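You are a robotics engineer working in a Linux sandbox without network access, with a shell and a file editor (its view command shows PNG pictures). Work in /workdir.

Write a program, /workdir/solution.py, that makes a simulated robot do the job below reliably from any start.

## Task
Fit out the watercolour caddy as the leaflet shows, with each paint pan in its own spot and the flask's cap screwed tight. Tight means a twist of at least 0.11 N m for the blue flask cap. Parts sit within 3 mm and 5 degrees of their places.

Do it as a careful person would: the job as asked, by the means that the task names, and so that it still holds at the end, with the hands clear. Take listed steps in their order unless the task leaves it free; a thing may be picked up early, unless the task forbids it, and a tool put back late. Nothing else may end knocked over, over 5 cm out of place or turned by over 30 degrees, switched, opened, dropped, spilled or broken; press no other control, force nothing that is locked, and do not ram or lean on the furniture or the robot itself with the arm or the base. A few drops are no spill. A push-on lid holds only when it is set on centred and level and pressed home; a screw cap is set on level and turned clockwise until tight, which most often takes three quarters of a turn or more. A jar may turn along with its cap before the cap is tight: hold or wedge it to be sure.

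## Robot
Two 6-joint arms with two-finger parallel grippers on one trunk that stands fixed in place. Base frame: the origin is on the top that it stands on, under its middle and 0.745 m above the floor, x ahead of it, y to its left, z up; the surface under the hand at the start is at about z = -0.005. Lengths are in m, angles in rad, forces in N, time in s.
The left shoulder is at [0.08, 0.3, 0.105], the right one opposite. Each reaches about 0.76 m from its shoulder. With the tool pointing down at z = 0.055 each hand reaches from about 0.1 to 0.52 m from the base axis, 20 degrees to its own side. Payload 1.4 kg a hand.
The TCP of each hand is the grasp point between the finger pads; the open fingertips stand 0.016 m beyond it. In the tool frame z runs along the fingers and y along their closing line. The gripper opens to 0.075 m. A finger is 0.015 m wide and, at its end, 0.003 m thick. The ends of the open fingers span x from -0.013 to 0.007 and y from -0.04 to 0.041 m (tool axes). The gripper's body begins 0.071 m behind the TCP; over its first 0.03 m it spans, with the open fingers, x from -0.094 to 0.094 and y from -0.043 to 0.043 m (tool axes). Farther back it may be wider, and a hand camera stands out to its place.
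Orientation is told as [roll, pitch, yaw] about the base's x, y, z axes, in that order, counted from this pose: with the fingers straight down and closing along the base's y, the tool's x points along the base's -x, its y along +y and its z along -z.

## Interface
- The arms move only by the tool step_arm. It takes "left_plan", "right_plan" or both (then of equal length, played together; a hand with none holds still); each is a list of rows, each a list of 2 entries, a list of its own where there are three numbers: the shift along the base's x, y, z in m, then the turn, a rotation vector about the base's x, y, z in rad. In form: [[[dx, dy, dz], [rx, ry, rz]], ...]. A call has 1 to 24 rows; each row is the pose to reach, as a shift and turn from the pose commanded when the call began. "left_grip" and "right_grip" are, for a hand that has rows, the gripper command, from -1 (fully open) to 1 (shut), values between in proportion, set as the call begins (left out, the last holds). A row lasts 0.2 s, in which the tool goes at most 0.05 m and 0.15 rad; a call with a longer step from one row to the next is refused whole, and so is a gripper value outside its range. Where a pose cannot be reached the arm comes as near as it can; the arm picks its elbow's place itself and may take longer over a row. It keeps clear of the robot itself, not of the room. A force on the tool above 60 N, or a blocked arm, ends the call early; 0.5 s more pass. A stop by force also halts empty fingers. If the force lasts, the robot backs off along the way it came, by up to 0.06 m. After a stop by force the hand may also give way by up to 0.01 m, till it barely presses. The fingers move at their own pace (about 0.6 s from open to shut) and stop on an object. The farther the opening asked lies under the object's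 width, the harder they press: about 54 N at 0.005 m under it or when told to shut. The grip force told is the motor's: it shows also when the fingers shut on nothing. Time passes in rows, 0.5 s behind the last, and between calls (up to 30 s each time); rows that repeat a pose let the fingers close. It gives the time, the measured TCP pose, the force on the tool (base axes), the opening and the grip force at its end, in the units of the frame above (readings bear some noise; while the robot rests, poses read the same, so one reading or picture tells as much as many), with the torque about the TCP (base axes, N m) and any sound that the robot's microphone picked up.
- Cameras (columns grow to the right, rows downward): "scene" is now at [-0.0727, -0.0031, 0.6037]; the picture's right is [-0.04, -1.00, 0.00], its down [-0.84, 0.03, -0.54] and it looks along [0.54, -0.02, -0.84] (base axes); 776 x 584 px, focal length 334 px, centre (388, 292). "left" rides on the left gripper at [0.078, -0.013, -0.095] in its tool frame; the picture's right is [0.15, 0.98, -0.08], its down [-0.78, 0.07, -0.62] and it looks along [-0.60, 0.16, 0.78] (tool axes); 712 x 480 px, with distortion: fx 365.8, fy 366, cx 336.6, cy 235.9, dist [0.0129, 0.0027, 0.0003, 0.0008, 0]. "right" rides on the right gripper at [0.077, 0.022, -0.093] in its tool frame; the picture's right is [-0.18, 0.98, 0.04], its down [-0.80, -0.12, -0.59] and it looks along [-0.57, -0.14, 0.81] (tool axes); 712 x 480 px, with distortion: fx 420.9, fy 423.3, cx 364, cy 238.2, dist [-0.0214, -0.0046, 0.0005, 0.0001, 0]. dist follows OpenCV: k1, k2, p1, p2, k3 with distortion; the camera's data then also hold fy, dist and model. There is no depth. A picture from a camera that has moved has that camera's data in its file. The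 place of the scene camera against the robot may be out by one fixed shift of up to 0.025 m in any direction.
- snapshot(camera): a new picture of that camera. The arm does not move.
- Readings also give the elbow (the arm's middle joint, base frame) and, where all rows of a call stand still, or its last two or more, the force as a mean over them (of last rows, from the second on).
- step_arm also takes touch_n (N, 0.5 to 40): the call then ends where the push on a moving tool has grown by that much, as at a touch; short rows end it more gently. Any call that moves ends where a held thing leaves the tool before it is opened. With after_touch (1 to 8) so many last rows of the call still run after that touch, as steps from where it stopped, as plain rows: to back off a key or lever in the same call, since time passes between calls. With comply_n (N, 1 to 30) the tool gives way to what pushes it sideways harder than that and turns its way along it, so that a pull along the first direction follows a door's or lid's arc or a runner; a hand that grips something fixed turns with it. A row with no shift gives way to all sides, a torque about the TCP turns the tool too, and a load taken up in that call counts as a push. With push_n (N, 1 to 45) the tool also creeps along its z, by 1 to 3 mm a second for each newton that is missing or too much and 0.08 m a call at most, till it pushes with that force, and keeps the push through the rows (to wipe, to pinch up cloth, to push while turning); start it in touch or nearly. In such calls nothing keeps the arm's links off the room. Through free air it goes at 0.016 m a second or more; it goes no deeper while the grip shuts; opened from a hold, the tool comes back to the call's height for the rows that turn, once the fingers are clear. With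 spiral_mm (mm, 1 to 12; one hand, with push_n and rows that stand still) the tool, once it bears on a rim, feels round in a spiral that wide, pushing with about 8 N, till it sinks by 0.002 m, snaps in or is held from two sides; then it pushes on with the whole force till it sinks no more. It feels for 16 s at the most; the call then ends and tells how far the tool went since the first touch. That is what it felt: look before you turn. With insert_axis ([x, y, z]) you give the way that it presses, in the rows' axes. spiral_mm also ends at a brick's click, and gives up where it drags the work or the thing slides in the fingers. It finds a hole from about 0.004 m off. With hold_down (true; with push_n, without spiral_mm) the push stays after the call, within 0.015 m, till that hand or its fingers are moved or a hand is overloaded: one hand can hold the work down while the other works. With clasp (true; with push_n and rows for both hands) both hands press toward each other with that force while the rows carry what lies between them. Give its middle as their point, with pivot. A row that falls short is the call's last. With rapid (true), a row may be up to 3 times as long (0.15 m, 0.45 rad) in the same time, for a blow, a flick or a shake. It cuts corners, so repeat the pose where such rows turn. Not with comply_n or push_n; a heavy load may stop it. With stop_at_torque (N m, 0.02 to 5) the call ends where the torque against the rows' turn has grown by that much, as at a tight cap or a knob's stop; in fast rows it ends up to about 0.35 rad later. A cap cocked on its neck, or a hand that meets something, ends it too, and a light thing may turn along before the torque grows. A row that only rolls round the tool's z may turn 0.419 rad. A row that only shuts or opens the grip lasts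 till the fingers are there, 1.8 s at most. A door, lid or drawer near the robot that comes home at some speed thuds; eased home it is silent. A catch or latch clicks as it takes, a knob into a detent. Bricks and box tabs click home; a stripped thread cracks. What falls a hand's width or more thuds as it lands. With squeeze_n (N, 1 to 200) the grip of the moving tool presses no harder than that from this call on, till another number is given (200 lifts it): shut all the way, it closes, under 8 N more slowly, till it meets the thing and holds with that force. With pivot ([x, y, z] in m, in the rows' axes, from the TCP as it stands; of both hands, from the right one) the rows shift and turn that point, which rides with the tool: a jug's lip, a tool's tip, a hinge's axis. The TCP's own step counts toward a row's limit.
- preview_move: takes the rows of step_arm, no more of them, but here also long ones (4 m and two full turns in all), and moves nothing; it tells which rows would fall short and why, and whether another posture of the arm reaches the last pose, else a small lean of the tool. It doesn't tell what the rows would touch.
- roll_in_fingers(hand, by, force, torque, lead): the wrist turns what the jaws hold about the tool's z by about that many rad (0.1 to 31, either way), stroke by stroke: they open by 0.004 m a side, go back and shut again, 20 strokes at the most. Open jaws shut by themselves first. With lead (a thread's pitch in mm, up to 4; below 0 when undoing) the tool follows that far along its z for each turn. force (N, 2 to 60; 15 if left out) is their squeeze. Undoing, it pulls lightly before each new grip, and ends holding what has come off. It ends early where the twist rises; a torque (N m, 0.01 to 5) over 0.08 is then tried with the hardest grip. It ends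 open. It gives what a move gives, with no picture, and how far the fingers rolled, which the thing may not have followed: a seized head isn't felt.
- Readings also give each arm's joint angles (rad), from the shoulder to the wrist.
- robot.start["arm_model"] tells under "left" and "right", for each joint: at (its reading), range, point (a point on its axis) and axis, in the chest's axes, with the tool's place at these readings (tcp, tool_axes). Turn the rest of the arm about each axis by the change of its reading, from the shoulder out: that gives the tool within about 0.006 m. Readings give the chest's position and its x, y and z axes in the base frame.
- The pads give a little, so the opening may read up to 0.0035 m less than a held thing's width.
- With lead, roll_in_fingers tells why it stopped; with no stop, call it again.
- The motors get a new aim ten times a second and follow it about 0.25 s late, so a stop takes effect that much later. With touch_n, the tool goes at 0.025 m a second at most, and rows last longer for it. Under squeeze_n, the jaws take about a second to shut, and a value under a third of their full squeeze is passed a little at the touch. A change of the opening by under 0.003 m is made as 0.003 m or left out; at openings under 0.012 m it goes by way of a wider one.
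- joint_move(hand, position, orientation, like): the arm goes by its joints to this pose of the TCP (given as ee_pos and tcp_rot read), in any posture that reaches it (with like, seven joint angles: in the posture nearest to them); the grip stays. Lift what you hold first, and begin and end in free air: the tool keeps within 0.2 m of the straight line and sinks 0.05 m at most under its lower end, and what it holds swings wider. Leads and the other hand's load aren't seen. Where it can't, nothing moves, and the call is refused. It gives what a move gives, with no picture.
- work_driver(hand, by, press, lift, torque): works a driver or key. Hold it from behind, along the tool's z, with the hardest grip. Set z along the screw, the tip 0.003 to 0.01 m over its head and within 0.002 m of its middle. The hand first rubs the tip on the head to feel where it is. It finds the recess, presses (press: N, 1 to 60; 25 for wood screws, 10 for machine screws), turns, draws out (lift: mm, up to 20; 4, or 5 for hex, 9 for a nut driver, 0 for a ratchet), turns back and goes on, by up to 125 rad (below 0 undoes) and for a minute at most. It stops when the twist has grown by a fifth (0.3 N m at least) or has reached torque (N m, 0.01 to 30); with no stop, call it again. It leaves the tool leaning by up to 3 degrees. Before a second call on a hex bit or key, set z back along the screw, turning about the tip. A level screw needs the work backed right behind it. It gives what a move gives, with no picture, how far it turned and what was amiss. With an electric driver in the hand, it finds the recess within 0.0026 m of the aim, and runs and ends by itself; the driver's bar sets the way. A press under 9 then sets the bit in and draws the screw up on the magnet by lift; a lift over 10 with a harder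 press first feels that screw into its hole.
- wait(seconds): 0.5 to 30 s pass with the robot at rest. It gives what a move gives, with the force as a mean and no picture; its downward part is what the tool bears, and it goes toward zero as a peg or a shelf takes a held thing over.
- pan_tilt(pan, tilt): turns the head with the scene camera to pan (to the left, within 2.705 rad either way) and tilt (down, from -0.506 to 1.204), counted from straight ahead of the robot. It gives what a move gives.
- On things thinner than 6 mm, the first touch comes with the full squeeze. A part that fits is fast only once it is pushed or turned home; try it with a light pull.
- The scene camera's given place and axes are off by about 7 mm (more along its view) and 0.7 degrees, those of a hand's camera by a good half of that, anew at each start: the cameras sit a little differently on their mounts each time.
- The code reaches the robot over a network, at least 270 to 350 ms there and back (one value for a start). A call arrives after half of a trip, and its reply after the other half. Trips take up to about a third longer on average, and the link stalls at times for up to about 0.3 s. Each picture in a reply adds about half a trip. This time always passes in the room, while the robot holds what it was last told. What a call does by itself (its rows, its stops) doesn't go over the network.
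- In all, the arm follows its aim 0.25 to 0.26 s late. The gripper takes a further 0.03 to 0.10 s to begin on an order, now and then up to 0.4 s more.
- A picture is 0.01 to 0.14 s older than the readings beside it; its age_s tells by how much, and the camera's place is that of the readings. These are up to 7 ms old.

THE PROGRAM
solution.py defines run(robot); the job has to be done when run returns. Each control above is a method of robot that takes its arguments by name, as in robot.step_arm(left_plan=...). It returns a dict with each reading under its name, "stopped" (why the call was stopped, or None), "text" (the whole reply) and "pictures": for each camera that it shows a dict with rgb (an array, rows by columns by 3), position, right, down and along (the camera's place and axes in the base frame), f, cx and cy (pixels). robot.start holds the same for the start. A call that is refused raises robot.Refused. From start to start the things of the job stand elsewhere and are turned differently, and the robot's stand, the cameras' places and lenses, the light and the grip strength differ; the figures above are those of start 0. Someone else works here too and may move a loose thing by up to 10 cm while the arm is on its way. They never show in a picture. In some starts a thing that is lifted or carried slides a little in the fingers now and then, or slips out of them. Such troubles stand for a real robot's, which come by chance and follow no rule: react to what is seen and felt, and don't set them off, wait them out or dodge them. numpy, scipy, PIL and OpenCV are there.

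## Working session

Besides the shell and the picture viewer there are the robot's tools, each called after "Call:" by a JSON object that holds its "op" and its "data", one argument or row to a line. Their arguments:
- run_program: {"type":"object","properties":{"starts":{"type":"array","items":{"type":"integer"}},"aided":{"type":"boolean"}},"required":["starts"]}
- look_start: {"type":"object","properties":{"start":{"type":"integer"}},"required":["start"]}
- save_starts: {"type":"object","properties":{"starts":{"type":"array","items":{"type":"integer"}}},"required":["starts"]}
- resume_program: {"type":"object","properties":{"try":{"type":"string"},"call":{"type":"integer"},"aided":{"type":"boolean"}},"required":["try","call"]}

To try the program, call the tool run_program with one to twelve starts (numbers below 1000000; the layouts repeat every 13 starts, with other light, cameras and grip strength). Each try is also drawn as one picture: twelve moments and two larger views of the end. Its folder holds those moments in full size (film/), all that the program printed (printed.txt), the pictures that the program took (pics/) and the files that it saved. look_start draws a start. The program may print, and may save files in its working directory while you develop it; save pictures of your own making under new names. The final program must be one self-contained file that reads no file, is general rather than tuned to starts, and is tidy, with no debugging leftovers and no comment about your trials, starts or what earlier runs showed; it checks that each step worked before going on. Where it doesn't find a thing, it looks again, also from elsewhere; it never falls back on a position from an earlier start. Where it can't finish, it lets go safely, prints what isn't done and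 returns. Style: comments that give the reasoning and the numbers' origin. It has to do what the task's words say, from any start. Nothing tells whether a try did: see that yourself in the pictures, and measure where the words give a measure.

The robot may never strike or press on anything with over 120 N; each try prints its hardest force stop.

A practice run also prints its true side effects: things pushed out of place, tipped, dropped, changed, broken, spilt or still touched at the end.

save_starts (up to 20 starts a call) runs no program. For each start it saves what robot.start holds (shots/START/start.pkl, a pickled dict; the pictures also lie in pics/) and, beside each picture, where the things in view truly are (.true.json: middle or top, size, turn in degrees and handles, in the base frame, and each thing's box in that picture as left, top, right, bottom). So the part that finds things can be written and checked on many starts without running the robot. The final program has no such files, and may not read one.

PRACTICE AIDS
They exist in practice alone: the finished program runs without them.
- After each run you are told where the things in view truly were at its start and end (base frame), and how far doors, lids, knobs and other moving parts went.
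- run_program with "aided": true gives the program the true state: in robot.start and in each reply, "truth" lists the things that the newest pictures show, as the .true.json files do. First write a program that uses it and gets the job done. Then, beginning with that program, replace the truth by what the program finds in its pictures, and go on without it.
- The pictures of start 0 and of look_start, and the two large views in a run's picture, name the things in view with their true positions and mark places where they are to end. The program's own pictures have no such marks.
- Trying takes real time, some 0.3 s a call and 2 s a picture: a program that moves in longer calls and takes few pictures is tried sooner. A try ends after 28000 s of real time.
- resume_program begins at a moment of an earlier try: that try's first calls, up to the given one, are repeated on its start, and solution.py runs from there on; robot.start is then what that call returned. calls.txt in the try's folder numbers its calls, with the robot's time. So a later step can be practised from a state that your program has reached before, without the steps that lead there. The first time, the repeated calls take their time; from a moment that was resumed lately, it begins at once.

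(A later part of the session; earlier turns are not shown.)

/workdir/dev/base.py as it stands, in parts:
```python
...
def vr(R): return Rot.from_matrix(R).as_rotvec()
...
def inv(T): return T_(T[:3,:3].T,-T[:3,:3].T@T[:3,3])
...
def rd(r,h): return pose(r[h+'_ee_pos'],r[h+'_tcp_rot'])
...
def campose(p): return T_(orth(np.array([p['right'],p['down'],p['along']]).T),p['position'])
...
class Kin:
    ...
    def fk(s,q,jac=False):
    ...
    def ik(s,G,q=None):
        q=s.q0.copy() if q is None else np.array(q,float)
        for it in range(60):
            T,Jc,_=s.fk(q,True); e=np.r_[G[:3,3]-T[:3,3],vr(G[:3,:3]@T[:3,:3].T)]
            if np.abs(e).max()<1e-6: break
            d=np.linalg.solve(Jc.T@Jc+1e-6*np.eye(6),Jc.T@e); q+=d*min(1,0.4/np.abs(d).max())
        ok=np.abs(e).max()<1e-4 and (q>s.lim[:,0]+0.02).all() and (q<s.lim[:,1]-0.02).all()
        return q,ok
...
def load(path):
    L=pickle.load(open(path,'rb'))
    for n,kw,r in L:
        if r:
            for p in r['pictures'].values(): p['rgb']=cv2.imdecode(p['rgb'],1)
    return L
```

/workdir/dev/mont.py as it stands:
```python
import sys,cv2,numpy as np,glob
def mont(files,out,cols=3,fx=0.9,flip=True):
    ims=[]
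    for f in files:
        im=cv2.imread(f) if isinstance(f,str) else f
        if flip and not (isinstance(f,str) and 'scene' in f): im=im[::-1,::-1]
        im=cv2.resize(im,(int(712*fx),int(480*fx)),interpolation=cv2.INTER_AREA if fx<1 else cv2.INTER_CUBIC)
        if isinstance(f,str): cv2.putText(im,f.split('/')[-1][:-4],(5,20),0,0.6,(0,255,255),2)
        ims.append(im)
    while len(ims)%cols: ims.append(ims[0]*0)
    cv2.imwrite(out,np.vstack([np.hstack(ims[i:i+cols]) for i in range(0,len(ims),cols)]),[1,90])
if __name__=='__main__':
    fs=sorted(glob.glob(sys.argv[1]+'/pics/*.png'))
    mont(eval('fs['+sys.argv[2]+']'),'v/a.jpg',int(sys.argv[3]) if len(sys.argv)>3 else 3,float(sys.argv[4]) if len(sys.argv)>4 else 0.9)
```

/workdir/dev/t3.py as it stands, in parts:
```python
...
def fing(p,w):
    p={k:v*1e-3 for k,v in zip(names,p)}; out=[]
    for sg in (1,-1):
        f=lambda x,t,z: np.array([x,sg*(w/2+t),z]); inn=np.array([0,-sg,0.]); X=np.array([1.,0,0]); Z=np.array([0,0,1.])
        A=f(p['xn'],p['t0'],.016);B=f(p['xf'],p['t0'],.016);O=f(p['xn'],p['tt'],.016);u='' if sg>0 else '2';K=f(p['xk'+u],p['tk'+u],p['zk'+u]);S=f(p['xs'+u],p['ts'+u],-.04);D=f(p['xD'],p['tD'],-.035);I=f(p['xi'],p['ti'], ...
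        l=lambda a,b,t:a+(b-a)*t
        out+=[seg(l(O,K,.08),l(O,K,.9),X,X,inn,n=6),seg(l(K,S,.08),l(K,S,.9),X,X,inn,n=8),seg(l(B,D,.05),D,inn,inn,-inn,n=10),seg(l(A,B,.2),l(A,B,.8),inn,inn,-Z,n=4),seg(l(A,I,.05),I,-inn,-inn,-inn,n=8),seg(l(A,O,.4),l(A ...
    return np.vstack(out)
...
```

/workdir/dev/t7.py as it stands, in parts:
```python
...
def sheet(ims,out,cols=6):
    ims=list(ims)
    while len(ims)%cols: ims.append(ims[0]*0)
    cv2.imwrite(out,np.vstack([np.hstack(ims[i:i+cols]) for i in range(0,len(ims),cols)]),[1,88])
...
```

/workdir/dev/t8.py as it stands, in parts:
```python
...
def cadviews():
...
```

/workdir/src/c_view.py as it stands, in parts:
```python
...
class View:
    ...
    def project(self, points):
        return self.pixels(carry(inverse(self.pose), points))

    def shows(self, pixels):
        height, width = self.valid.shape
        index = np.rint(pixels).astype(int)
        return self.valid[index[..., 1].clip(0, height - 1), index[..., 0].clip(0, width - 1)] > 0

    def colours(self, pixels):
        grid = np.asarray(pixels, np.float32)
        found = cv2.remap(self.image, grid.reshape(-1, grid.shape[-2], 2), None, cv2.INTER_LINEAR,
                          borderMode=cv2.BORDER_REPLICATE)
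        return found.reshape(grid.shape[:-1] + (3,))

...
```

View /workdir/v/a.jpg

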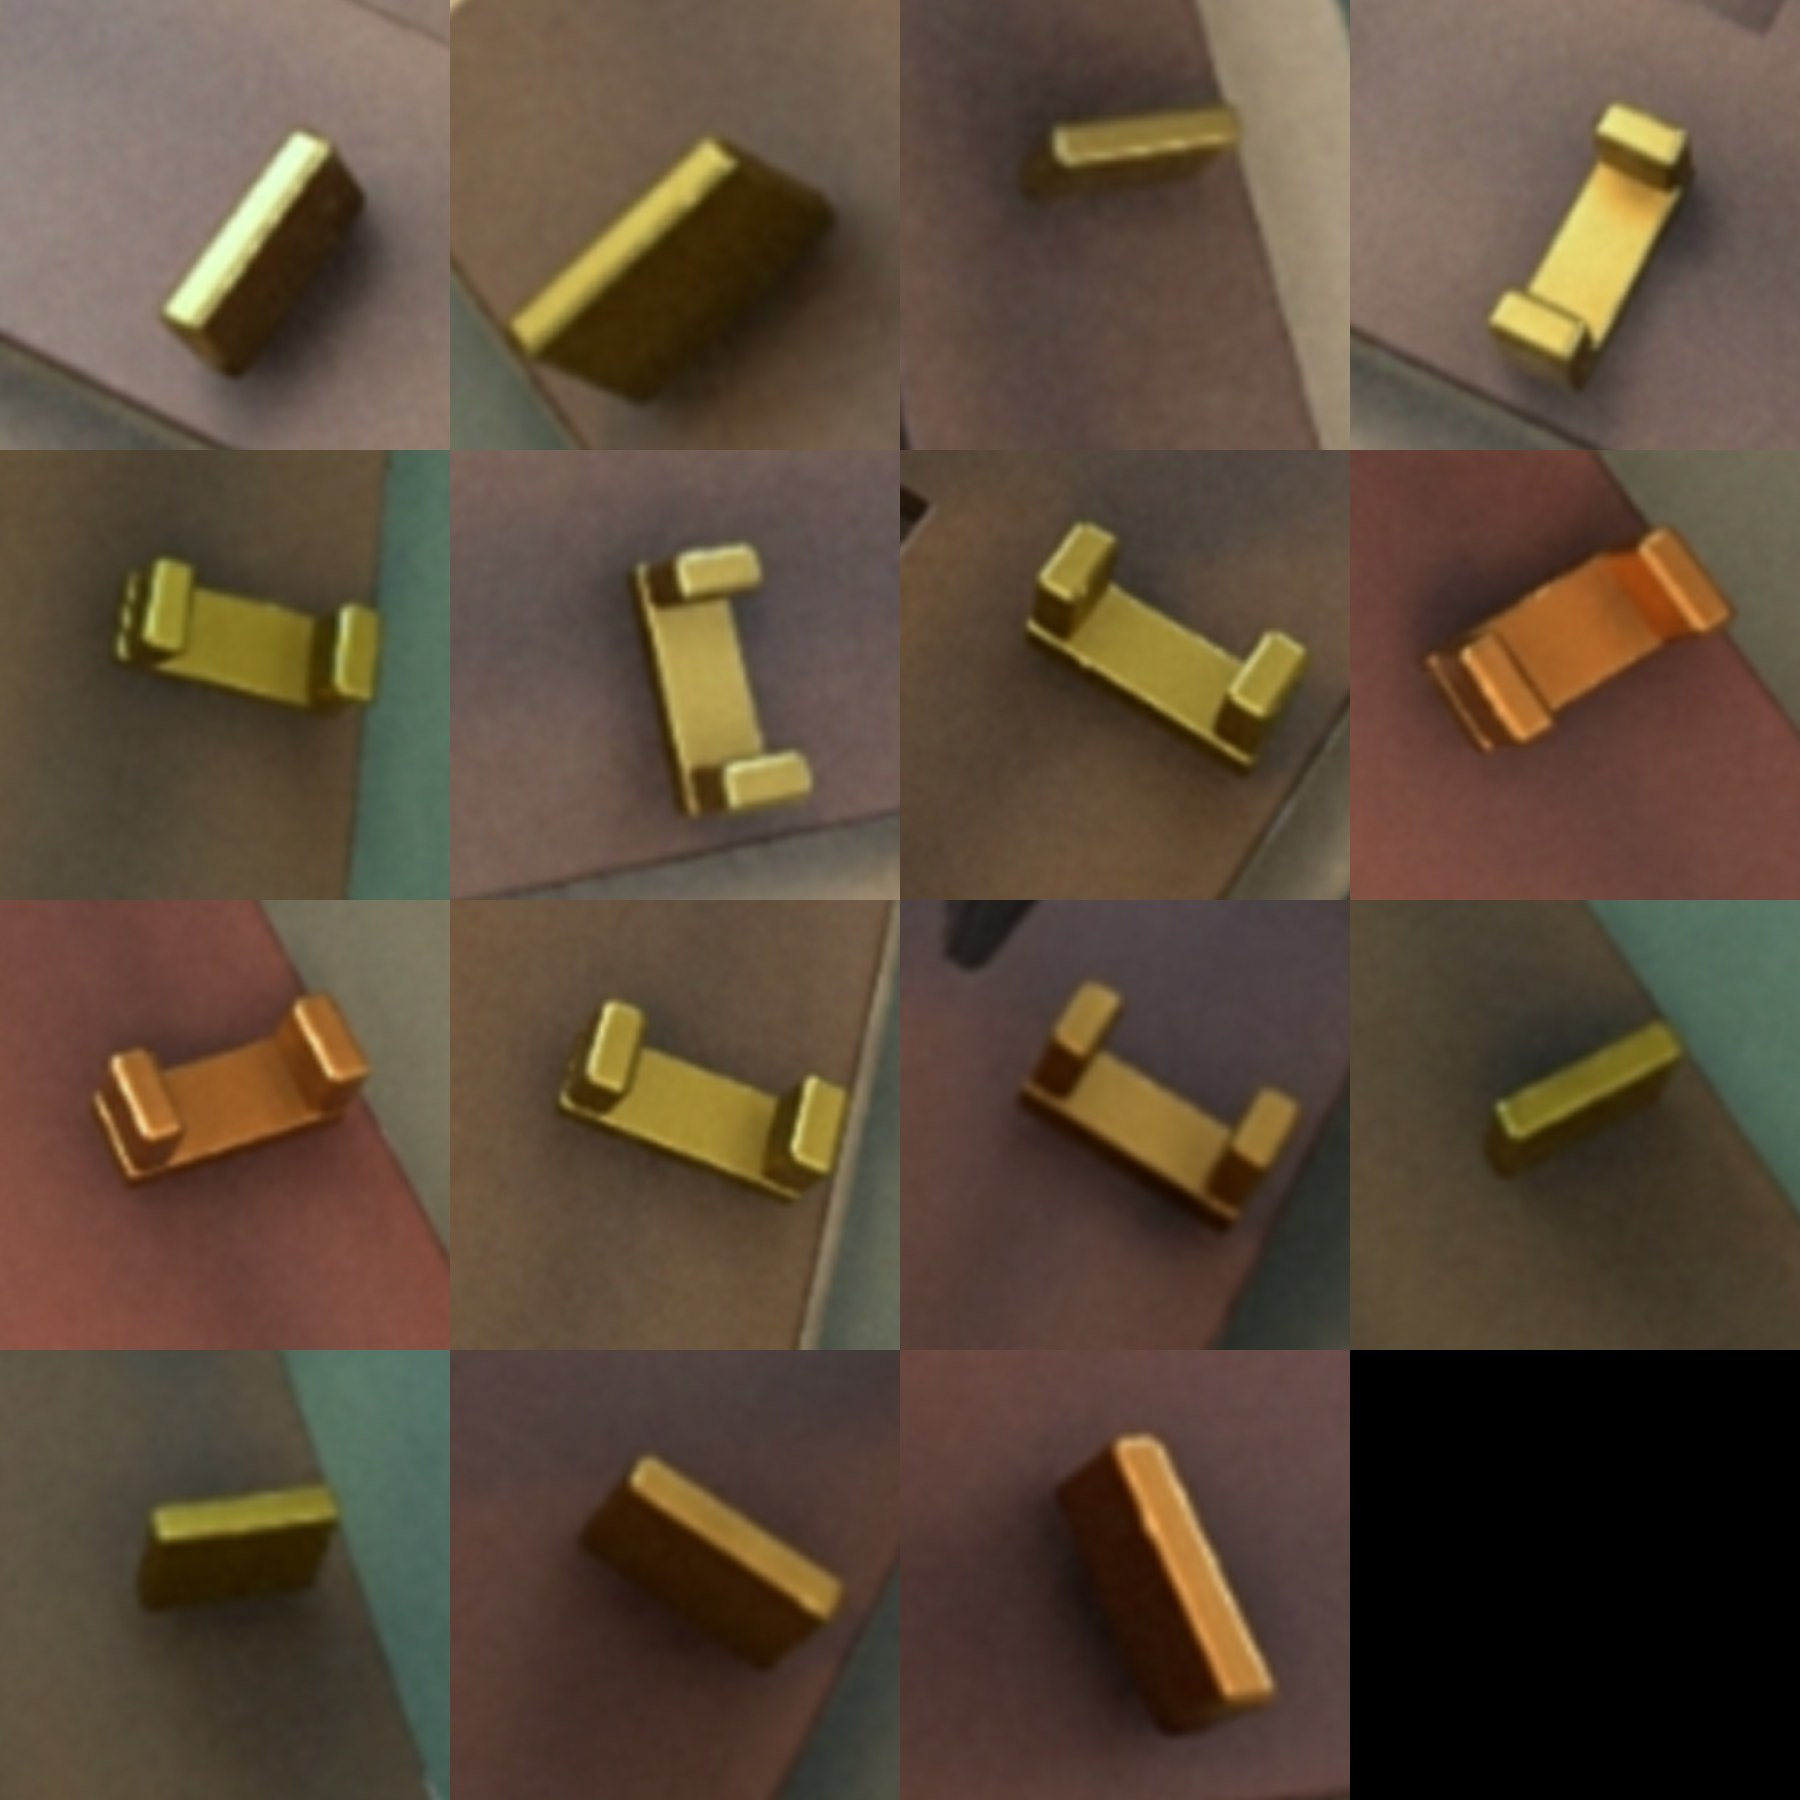

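```bash
cd /workdir && cat > dev/t9.py <<'E'
from t8 import *
from scipy.ndimage import maximum_filter
def tomo(V,along,fixed,u0,u1,z0,z1,st=.2):
    # edges parallel to axis `along` (0/1) over the range fixed (mm)
    us=np.arange(u0,u1,st); zs=np.arange(z0,z1,st); acc=np.zeros((len(zs),len(us))); cnt=acc.copy()
    for v in V:
        for f in fixed:
            P=np.zeros((len(zs),len(us),3)); P[...,along]=f; P[...,1-along]=us; P[...,2]=zs[:,None]; P*=MM
            px=v.project(P); ok=v.shows(px)
            if not ok.any(): continue
            t=v.project(P+np.eye(3)[along]*1e-4)-px; t/=np.linalg.norm(t,axis=2,keepdims=True); n=t[...,::-1]*[-1,1]
            a=v.colours(px+.6*n); b=v.colours(px-.6*n); g=np.sqrt((((a-b)/(a+b+50))**2).mean(2))
            acc+=np.minimum(g,.08)*ok; cnt+=ok
    m=acc/np.maximum(cnt,1); pk=np.argwhere((m==maximum_filter(m,9))&(m>m.max()*.3))
    print('along','XY'[along],fixed[0],' '.join(f'({us[j]:.1f},{zs[i]:.1f}:{m[i,j]/m.max():.2f})' for i,j in sorted(pk.tolist(),key=lambda p:-m[p[0],p[1]])[:10]))
    return cv2.resize(cv2.applyColorMap((m[::-1]/m.max()*255).astype(np.uint8),cv2.COLORMAP_INFERNO),(300,300))
if __name__=='__main__':
    V=cadviews()
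    ims=[tomo(V,1,[50,51,52],-105,-75,-5,25),tomo(V,1,[-31,-30,-29],-105,-75,-5,25),tomo(V,0,[-92,-90,-88],35,65,-5,25),tomo(V,0,[-92,-90,-88],-45,-15,-5,25),
     tomo(V,0,[-92,-90,-88],80,110,-5,25),tomo(V,0,[-92,-90,-88],-105,-75,-5,25),
     tomo(V,1,[0,40,80],20,50,-20,10),tomo(V,0,[0,15,30],-50,-20,-20,10),tomo(V,0,[-55,-45,-35],30,60,-20,10),tomo(V,0,[-50,-45,-40],-40,-10,-20,10),
     tomo(V,0,[60,66,72],-125,-95,-20,10),tomo(V,0,[-20,-18,-16],-130,-100,-20,10),tomo(V,0,[-50,0,50],125,155,-25,5),tomo(V,1,[-60,-20,0,20],-120,-90,-25,5),tomo(V,1,[-60,-20,0,20],90,120,-25,5),tomo(V,0,[-50,0,50],-155,-125,-25,5)]
    sheet(ims,'v/a.jpg',6)
E
python3 dev/t9.py
```

```text
along Y 50 (-80.8,12.6:1.00) (-98.0,12.0:0.97) (-84.0,12.8:0.91) (-101.0,13.6:0.91) (-97.8,14.6:0.91) (-80.2,4.2:0.83) (-85.0,7.8:0.82) (-97.8,4.8:0.82) (-80.4,6.2:0.81) (-80.6,1.0:0.78)
along Y -31 (-80.8,12.4:1.00) (-97.8,12.2:0.99) (-101.2,13.2:0.94) (-98.0,4.2:0.91) (-83.8,13.2:0.88) (-80.6,6.2:0.88) (-80.8,0.8:0.82) (-85.0,7.6:0.78) (-105.0,0.0:0.78) (-84.8,5.8:0.73)
along X -92 (53.8,4.0:1.00) (45.8,4.0:0.95) (51.8,-4.8:0.60) (48.0,12.6:0.46) (46.2,-4.2:0.40) (52.8,19.6:0.35) (48.6,16.2:0.35) (55.6,14.6:0.33) (50.4,22.4:0.33) (46.2,15.6:0.33)
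along X -92 (-26.2,3.4:1.00) (-25.8,1.6:0.99) (-34.0,4.4:0.92) (-20.8,22.6:0.50) (-22.2,17.2:0.49) (-21.6,20.4:0.48) (-37.2,-4.2:0.44) (-40.0,-4.2:0.39) (-29.2,19.2:0.38) (-28.6,20.6:0.38)
along X -92 (92.0,13.4:1.00) (95.4,14.0:1.00) (95.8,11.4:0.77) (96.8,8.6:0.75) (93.6,6.2:0.62) (94.0,4.8:0.60) (93.8,21.2:0.53) (92.4,-0.4:0.52) (95.6,-0.4:0.51) (93.8,18.8:0.51)
along X -92 (-92.8,12.8:1.00) (-92.6,13.0:1.00) (-92.4,13.2:1.00) (-92.2,13.4:1.00) (-92.0,13.6:1.00) (-95.8,14.0:0.99) (-92.4,0.6:0.85) (-87.2,21.0:0.76) (-100.6,7.2:0.75) (-103.4,-2.0:0.46)
along Y 0 (35.6,0.2:1.00) (35.2,-6.4:0.98) (34.6,-4.6:0.98) (40.4,-13.2:0.63)
along X 0 (-35.8,-0.6:1.00) (-35.0,-4.6:0.91) (-32.4,5.2:0.61) (-38.6,-10.2:0.60)
along X -55 (46.2,-0.4:1.00) (46.6,-5.8:0.72) (43.4,-19.8:0.35) (43.6,-18.8:0.35)
along X -50 (-25.6,-0.0:1.00) (-25.0,-4.2:0.92) (-25.6,-6.0:0.92) (-27.6,-9.2:0.67)
along X 60 (-112.6,-0.6:1.00) (-112.0,-11.4:0.96) (-98.6,7.0:0.31) (-96.6,9.8:0.31) (-125.0,-19.0:0.30)
along X -20 (-118.0,-1.2:1.00) (-118.0,-1.0:1.00) (-117.8,-1.0:1.00) (-118.0,-0.8:1.00) (-117.8,-0.8:1.00) (-118.0,-0.6:1.00) (-117.8,-0.6:1.00) (-117.6,-0.6:1.00) (-118.0,-0.4:1.00) (-117.8,-0.4:1.00)
along X -50 (140.0,-0.0:1.00) (125.6,-1.0:0.51) (125.0,-4.6:0.49) (125.6,-6.0:0.48) (125.0,1.8:0.46)
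along Y -60 (-105.0,-0.2:1.00) (-108.2,-8.4:0.40) (-111.6,-17.0:0.36) (-112.2,-20.8:0.33) (-111.0,-9.2:0.32)
along Y -60 (104.4,0.8:1.00) (92.2,1.0:0.89) (92.2,-6.0:0.89) (91.6,-4.6:0.88) (92.8,-1.2:0.88) (119.0,-12.2:0.47) (116.4,3.0:0.40) (118.4,1.0:0.39) (112.6,-23.6:0.37) (119.0,-4.8:0.37)
along X -50 (-139.8,0.2:1.00)
```

View /workdir/v/a.jpg

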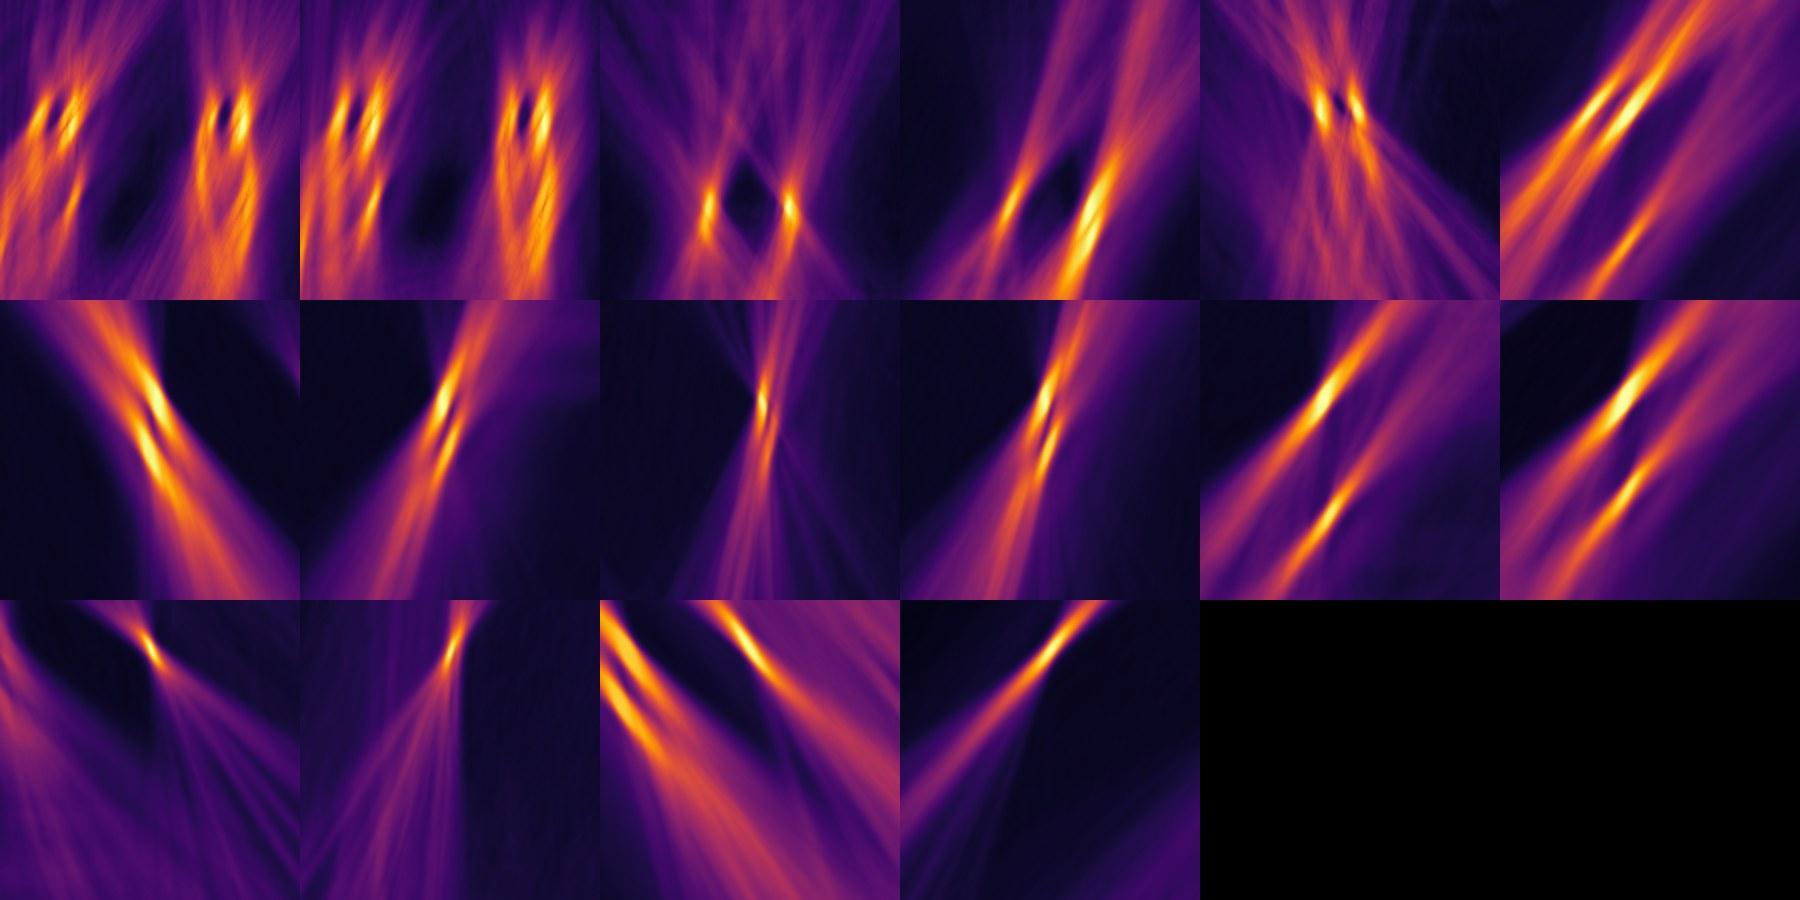

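```bash
cd /workdir && python3 - <<'E'
import sys,glob; sys.path.insert(0,'dev')
from mont import mont
fs=[]
for d in sorted(glob.glob('runs/005_*')):
    L=[f for f in sorted(glob.glob(d+'/pics/*left.png'))][1:]
    fs+=L[1:3] if len(L)>=34 else L[0:2]
mont(fs,'v/a.jpg',3,0.9)
E
```

```text
(no output)
```

View /workdir/v/a.jpg

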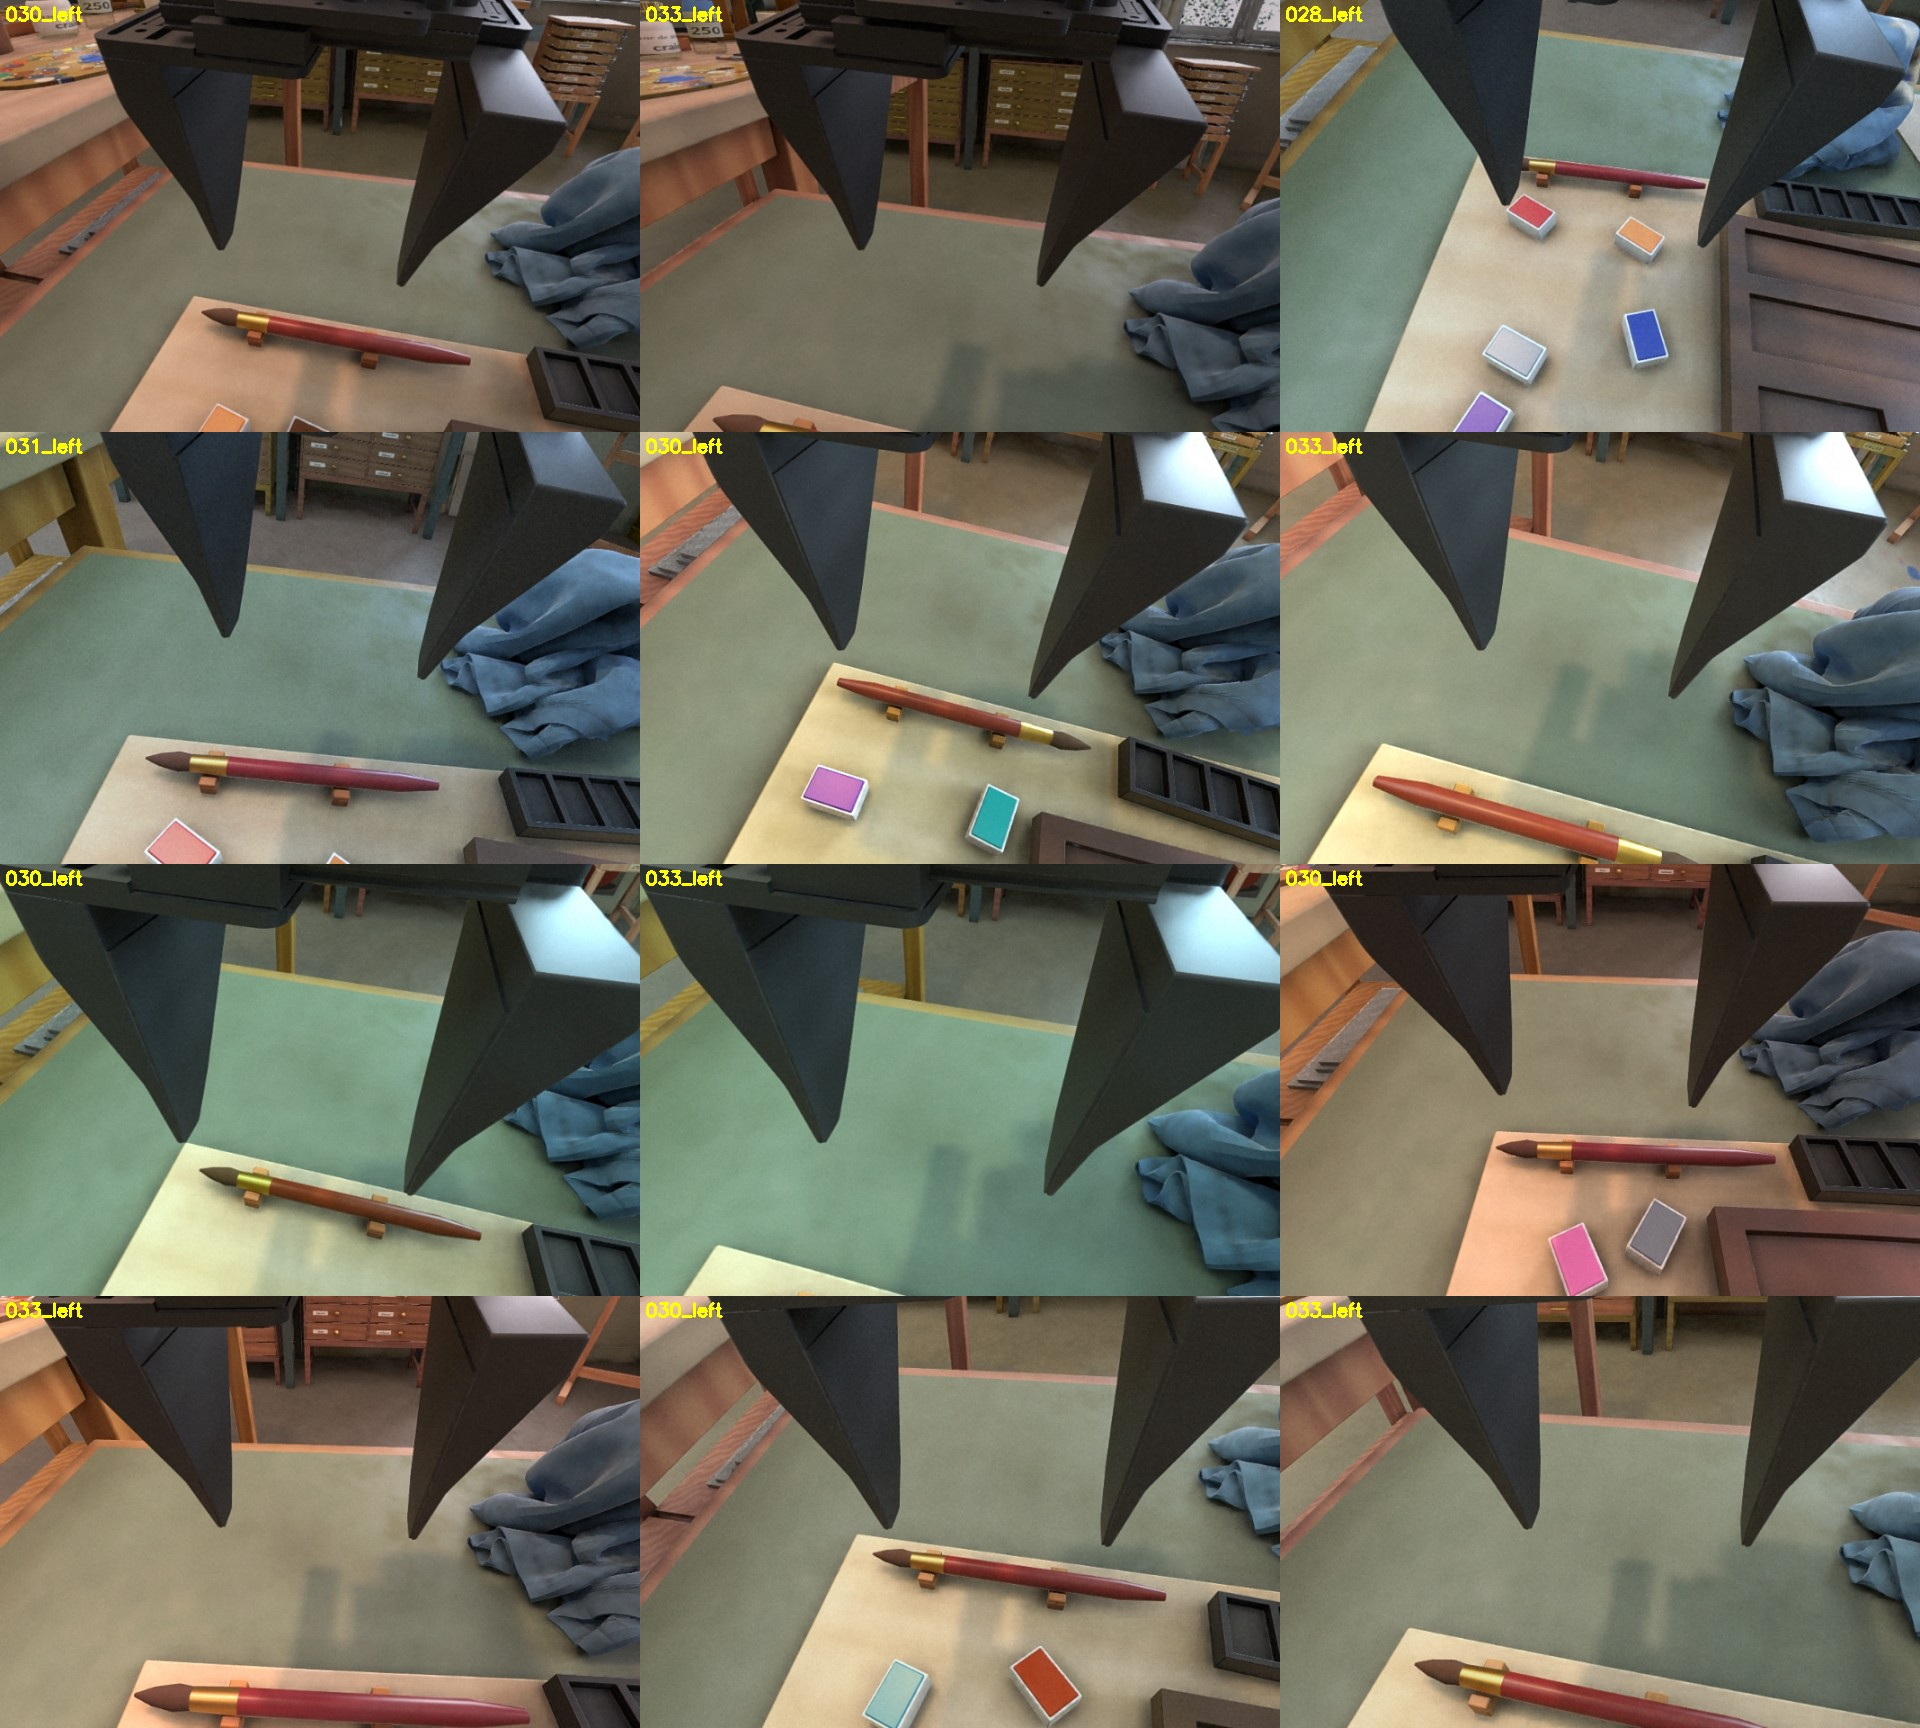

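```bash
cd /workdir && python3 - <<'E'
import sys,glob; sys.path.insert(0,'dev')
from base import *
for d in sorted(glob.glob('runs/005_*'))[:6]:
    L=load(d+'/log.pkl'); s=L[0][2]
    if d.endswith('13'):
        print(s['arm_model']['left']); print(list(s)); print([r['text'] for n,k,r in L if n=='step_arm'][5]); print({k:v for k,v in s['pictures']['left'].items() if k!='rgb'})
    k=Kin(s,'left'); M=inv(rd(s,'left'))@campose(s['pictures']['left']); out=[]; E=[]; qp=None
    for n,kw,r in L:
        if n=='step_arm': last=r
        if n=='note' and kw[1]=='left': cmd=kw[2]
        if n=='snapshot' and kw['camera']=='left':
            q=np.array(last['left_joint angles'])[J]; qs=k.ik(campose(r['pictures']['left'])@inv(M),q)[0]; qc=k.ik(cmd[-1],q)[0]; qb=k.ik(cmd[-2],q)[0] if len(cmd)>1 else qc
            out.append(qs-k.ik(rd(last,'left'),q)[0]); E.append(np.r_[qs-qc,qc-qb])
    print(d,'settle',(np.array(out)*1e3).std(0).round(1))
    E=np.array(E)*1e3
    for j in range(6):
        p=E[E[:,6+j]>15,j]; m=E[E[:,6+j]<-15,j]; print('   j',j+1,'up %.1f±%.1f (%d) down %.1f±%.1f (%d)'%(p.mean(),p.std(),len(p),m.mean(),m.std(),len(m)),end='')
    print()
E
```

```text
{'at': [0.00977, 0.4372, 0.0, 1.33256, 1.40342, 1.56172, 0.01134], 'range': [[-2.58309, 3.01942], [-1.53589, 2.05949], [0.0, 0.0], [0.03491, 3.05433], [-1.53589, 1.53589], [0.03491, 3.10669], [-2.05949, 2.05949]], 'point': [[0.06, 0.3, -0.0409], [0.08, 0.2998, 0.0], [0.08, 0.2998, 0.0], [0.1918, 0.2987, 0.2392], [0.4438, 0.2962, 0.2496], [0.4809, 0.2959, 0.1744], [0.4403, 0.296, 0.1403]], 'axis': [[0.0, 0.0, -1.0], [0.0097, 1.0, 0.0], [0.0, 0.0, 0.0], [0.0097, 1.0, 0.0], [0.0097, 1.0, 0.0], [0.9995, -0.0097, -0.0316], [0.0317, 0.0088, 0.9995]], 'slides': [False, False, False, False, False, False, False], 'tcp':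 [0.3922, 0.2948, 0.0108], 'tool_axes': [[-0.9995, -0.0017, 0.0317], [-0.002, 1.0, -0.0087], [-0.0317, -0.0088, -0.9995]]}
['stopped', 'text', 'time_s', 'left_ee_pos', 'left_tcp_rot', 'left_wrist_force', 'left_moment', 'left_opening', 'left_grasp_force', 'left_joint angles', 'left_elbow', 'right_ee_pos', 'right_tcp_rot', 'right_wrist_force', 'right_moment', 'right_opening', 'right_grasp_force', 'right_joint angles', 'right_elbow', 'chest position', 'chest axes', 'head pan, tilt', 'truth', 'arm_model', 'pictures']
time_s: 16.7
left_ee_pos: [0.1212, 0.5507, 0.1285]
left_tcp_rot: [0.003, 0.009, 1.199]
left_wrist_force: [-0.1, 1.7, 0.8]
left_moment: [-0.01, 0.02, 0.02]
left_opening: 0.0751
left_grasp_force: 0.1
left_joint angles: [-1.311, 0.119, 0.0, 1.688, 1.344, 1.574, -0.112]
left_elbow: [0.0731, 0.35, 0.3669]
right_ee_pos: [0.382, -0.2168, 0.1326]
right_tcp_rot: [0.015, -0.005, -0.122]
right_wrist_force: [-2.8, -0.6, -0.6]
right_moment: [0.01, -0.03, -0.03]
right_opening: 0.0751
right_grasp_force: 0.0
right_joint angles: [0.204, 0.389, 0.0, 1.326, 1.415, 1.557, 0.325]
right_elbow: [0.1779, -0.276, 0.349]
right joints allow a turn about the tool's z of: [1.745, -2.443]
chest position: [0.0001, -0.0, 0.105]
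chest axes: [[1.0, 0.0, 0.0], [0.0, 1.0, 0.0], [0.0, 0.0, 1.0]]
head pan, tilt: [-0.052, 1.002]
{'position': array([0.3112, 0.283 , 0.2138]), 'right': array([-0.2112,  0.9765, -0.0438]), 'down': array([0.7165, 0.1851, 0.6726]), 'along': array([ 0.6649,  0.1107, -0.7387]), 'f': 375.5, 'cx': 359.8, 'cy': 231.9, 'fy': 374.8, 'dist': array([-0.0262, -0.0009, -0.0014, -0.0016,  0.    ]), 'model': 'radial', 'age_s': 0.038}
runs/005_start13 settle [0.7 1.3 2.2 1.6 1.  1. ]
   j 1 up -4.2±3.6 (18) down 7.4±3.2 (13)   j 2 up -13.2±6.3 (16) down 13.3±4.3 (12)   j 3 up -9.8±6.9 (12) down 11.1±10.3 (16)   j 4 up -8.0±6.6 (14) down 8.6±4.4 (12)   j 5 up -8.9±2.5 (12) down 9.2±2.1 (11)   j 6 up -5.7±3.3 (16) down 7.8±3.3 (16)
runs/005_start14 settle [1.1 1.2 2.2 1.6 1.6 1.1]
   j 1 up -3.7±2.9 (15) down 2.4±3.9 (10)   j 2 up -12.9±5.4 (15) down 12.7±4.0 (15)   j 3 up -4.5±7.0 (14) down 14.9±8.3 (15)   j 4 up -14.9±5.2 (9) down 5.5±6.3 (11)   j 5 up -7.1±1.8 (9) down 8.3±2.0 (10)   j 6 up -7.0±2.1 (11) down 7.0±4.3 (16)
runs/005_start16 settle [1.2 1.2 1.5 1.2 1.  1.6]
   j 1 up -4.6±4.5 (18) down 5.0±4.2 (14)   j 2 up -11.2±3.3 (14) down 9.4±4.7 (12)   j 3 up -7.9±5.2 (14) down 14.5±5.2 (14)   j 4 up -13.4±4.3 (11) down 12.1±4.4 (9)   j 5 up -10.1±1.9 (11) down 10.3±2.9 (11)   j 6 up -6.2±5.1 (13) down 7.5±4.4 (17)
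runs/005_start19 settle [1.3 1.5 1.3 1.2 1.1 1.6]
   j 1 up -4.7±2.5 (20) down 7.7±3.6 (13)   j 2 up -10.8±4.2 (13) down 11.0±2.4 (14)   j 3 up -7.7±3.0 (15) down 12.0±3.8 (14)   j 4 up -10.6±4.4 (11) down 8.6±3.9 (13)   j 5 up -10.3±3.4 (12) down 9.6±1.8 (10)   j 6 up -7.2±2.5 (14) down 8.3±3.5 (16)
runs/005_start23 settle [1.  1.2 1.6 1.3 1.  0.9]
   j 1 up -4.3±2.1 (19) down 4.1±1.7 (12)   j 2 up -11.5±4.3 (14) down 11.3±3.2 (12)   j 3 up -7.6±3.2 (13) down 11.1±4.8 (13)   j 4 up -10.7±3.2 (9) down 10.0±3.8 (12)   j 5 up -9.7±2.6 (12) down 7.0±2.8 (11)   j 6 up -7.1±2.4 (13) down 5.2±2.8 (15)
runs/005_start25 settle [0.9 1.4 1.7 1.4 1.2 1.2]
   j 1 up -2.9±3.8 (19) down 3.8±4.2 (13)   j 2 up -12.1±5.0 (17) down 11.1±4.5 (11)   j 3 up -5.5±6.6 (13) down 12.0±8.3 (14)   j 4 up -10.7±6.3 (10) down 6.8±5.3 (12)   j 5 up -10.1±2.1 (12) down 9.7±1.2 (11)   j 6 up -7.5±3.6 (12) down 4.6±4.6 (15)
```

```bash
cd /workdir && python3 - <<'E'
import sys,glob; sys.path.insert(0,'dev')
from base import *
for d in sorted(glob.glob('runs/005_*'))[:3]:
    L=load(d+'/log.pkl'); s=L[0][2]
    k=Kin(s,'left'); M=inv(k.T0)@campose(s['pictures']['left']); A=[];B=[];C=[]
    df=lambda a,b: np.r_[a[:3,3]-b[:3,3],vr(a[:3,:3]@b[:3,:3].T)]*1e3
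    for n,kw,r in L:
        if n=='step_arm': last=r
        if n=='snapshot' and kw['camera']=='left':
            a=k.fk(np.array(last['left_joint angles'])[J]); b=rd(last,'left'); c=campose(r['pictures']['left'])@inv(M)
            A.append(df(a,b));B.append(df(a,c));C.append(df(b,c))
    for n,x in zip(['joint-ee','joint-cam','ee-cam'],(A,B,C)): print(n,np.mean(x,0).round(2),np.std(x,0).round(2))
    q=[np.array(r['right_joint angles']) for n,kw,r in L if n=='step_arm'][-8:]; print(np.array(q)); print(np.array([r['right_ee_pos'] for n,kw,r in L if n=='step_arm'][-4:]))
E
```

```text
joint-ee [ 0.21  0.02 -0.02 -0.15  0.03  0.17] [0.25 0.22 0.24 1.08 1.12 0.9 ]
joint-cam [ 0.14  0.04  0.26 -0.61 -0.33  0.04] [0.37 0.36 0.36 1.62 1.54 1.35]
ee-cam [-0.07  0.02  0.28 -0.45 -0.37 -0.12] [0.3  0.34 0.27 1.28 1.19 0.89]
[[-1.319  0.103  0.     1.7    1.333  1.58  -0.115]
 [-1.319  0.103  0.     1.7    1.333  1.58  -0.115]
 [-1.319  0.103  0.     1.7    1.333  1.58  -0.115]
 [-1.319  0.103  0.     1.7    1.333  1.58  -0.115]
 [-1.319  0.103  0.     1.7    1.333  1.58  -0.115]
 [-1.319  0.103  0.     1.7    1.333  1.58  -0.115]
 [-1.319  0.103  0.     1.7    1.333  1.58  -0.115]
 [-1.319  0.103  0.     1.7    1.333  1.58  -0.115]]
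[[ 0.1178 -0.5506  0.1293]
 [ 0.1178 -0.5506  0.1293]
 [ 0.1178 -0.5506  0.1293]
 [ 0.1178 -0.5506  0.1293]]
joint-ee [-0.03 -0.06  0.23  0.1  -0.19 -0.14] [0.21 0.23 0.26 1.13 0.83 0.93]
joint-cam [ 0.23 -0.08  0.24 -0.41 -0.07 -0.23] [0.41 0.47 0.27 1.39 1.4  1.92]
ee-cam [ 0.26 -0.02  0.01 -0.52  0.12 -0.08] [0.41 0.41 0.35 1.34 1.32 1.64]
[[-1.319  0.108  0.     1.689  1.337  1.576 -0.113]
 [-1.319  0.108  0.     1.689  1.337  1.576 -0.113]
 [-1.319  0.108  0.     1.689  1.337  1.576 -0.113]
 [-1.319  0.108  0.     1.689  1.337  1.576 -0.113]
 [-1.319  0.108  0.     1.689  1.337  1.576 -0.113]
 [-1.319  0.108  0.     1.689  1.337  1.576 -0.113]
 [-1.321  0.108  0.     1.689  1.337  1.576 -0.113]
 [-1.319  0.108  0.     1.689  1.337  1.576 -0.113]]
[[ 0.1186 -0.552   0.1303]
 [ 0.1186 -0.552   0.1303]
 [ 0.1184 -0.552   0.1303]
 [ 0.1186 -0.552   0.1303]]
joint-ee [0.14 0.05 0.28 0.03 0.15 0.33] [0.22 0.19 0.19 0.97 0.86 0.92]
joint-cam [ 0.15  0.01  0.02 -0.09 -0.3   0.1 ] [0.38 0.25 0.24 1.29 1.29 1.9 ]
ee-cam [ 0.01 -0.04 -0.25 -0.12 -0.46 -0.24] [0.37 0.24 0.25 0.93 1.16 1.72]
[[-1.314  0.099  0.     1.712  1.321  1.585 -0.106]
 [-1.314  0.099  0.     1.712  1.321  1.585 -0.106]
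 [-1.314  0.099  0.     1.712  1.321  1.585 -0.106]
 [-1.314  0.099  0.     1.712  1.321  1.585 -0.106]
 [-1.314  0.099  0.     1.712  1.321  1.585 -0.106]
 [-1.314  0.099  0.     1.712  1.321  1.585 -0.106]
 [-1.314  0.099  0.     1.712  1.321  1.585 -0.106]
 [-1.314  0.099  0.     1.712  1.321  1.585 -0.106]]
[[ 0.1184 -0.5501  0.1269]
 [ 0.1183 -0.5502  0.1269]
 [ 0.1184 -0.5501  0.1269]
 [ 0.1184 -0.5501  0.1269]]
```

```bash
cd /workdir && python3 - <<'E'
import pickle
n,p,X=pickle.load(open('dev/fing.pkl','rb')); print(dict(zip(n,p.round(2).tolist())))
E
python3 dev/t5.py 2>&1 | grep '(1, 1, 0)'; python3 - <<'E'
import sys,glob; sys.path.insert(0,'/workdir/dev')
from mont import mont
mont(sorted(glob.glob('/workdir/runs/005_start1[349]/pics/00[45]_scene.png'))+sorted(glob.glob('/workdir/runs/005_start2*/pics/00[45]_scene.png'))[:1],'/workdir/v/a.jpg',2,1.2)
E
```

```text
{'xn': 6.82, 'xf': -6.4, 'tt': 2.85, 'xk': 7.06, 'tk': 7.56, 'zk': -11.16, 'xs': 7.13, 'ts': 19.62, 'xD': -49.73, 't0': -0.03, 'xi': 15.08, 'ti': 1.55, 'tD': 2.08, 'tk2': 7.57, 'zk2': -11.07, 'xs2': 7.18, 'ts2': 19.38, 'xk2': 6.91}
   (1, 1, 0) [0.4  0.42 0.86 2.71 1.73 1.84] cad [  8.4  -0.1   0.9 -18.9   1. ] off [ 32. -13. -19. -41.  49.   4.] flex [-0.   1.2  3.   8.3 -0.5 -1.1] bl [-2.2 -0.7  0.  -1.8 -1.8 -1. ] mount [ 1.3  0.2  1.6  2.9 -4.3 -0.1]
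   (1, 1, 0) [0.53 0.62 0.79 4.6  5.21 2.25] cad [-5.2  0.1  2.5 12.1 -0.4] off [ -7.   5. -34.  35.   4. -38.] flex [-0.  -0.2  7.5  7.   2.8  0.3] bl [-2.1 -1.4 -0.8 -1.4 -1.3 -1.2] mount [ 0.7  0.3  1.8 -0.7 -6.1 -0.3]
   (1, 1, 0) [0.48 0.54 1.09 3.93 2.17 2.62] cad [-7.9  0.5 -0.9  0.   5.6] off [-16.   4. -19.  28. -48. -54.] flex [-0.   0.7  4.6 13.7  7.8 -1.9] bl [-2.6 -0.3  1.3 -0.6 -1.9 -1.2] mount [ 0.2  0.6  0.6 -1.5 -1.5 -0.4]
   (1, 1, 0) [0.37 0.32 0.42 3.55 2.07 1.72] cad [-13.7   3.9   3.6 -17.3   0.8] off [ 17. -13.  18.  46.  30.  -3.] flex [-0.  -0.1 -0.8 11.  -2.8 -0.9] bl [-2.7 -0.6  0.2 -1.1 -2.6 -1. ] mount [ 1.3  0.3  1.8  1.2 -1.8 -0.2]
   (1, 1, 0) [0.45 0.35 1.23 3.13 2.52 2.12] cad [ 4.6 -0.2  1.4 -8.6 -0.2] off [ -4. -13.   3. -29. -32. -69.] flex [ 0.   0.7  1.7  9.3  2.4 -1.2] bl [-2.4 -0.1  0.4 -1.8 -1.8 -0.7] mount [ 1.3  0.4  2.3 -0.5 -4.5 -0.4]
   (1, 1, 0) [0.52 0.44 1.04 2.8  2.85 2.64] cad [-5.2  0.2  4.  10.   3.5] off [-11.  -8.  -4.  39.  -4.  44.] flex [ 0.   1.4 -0.8  9.4  3.1 -1.6] bl [-1.7 -0.8  0.8 -1.7 -1.3 -0.7] mount [ 0.6  0.7  1.4  1.4 -3.2 -0.3]
```

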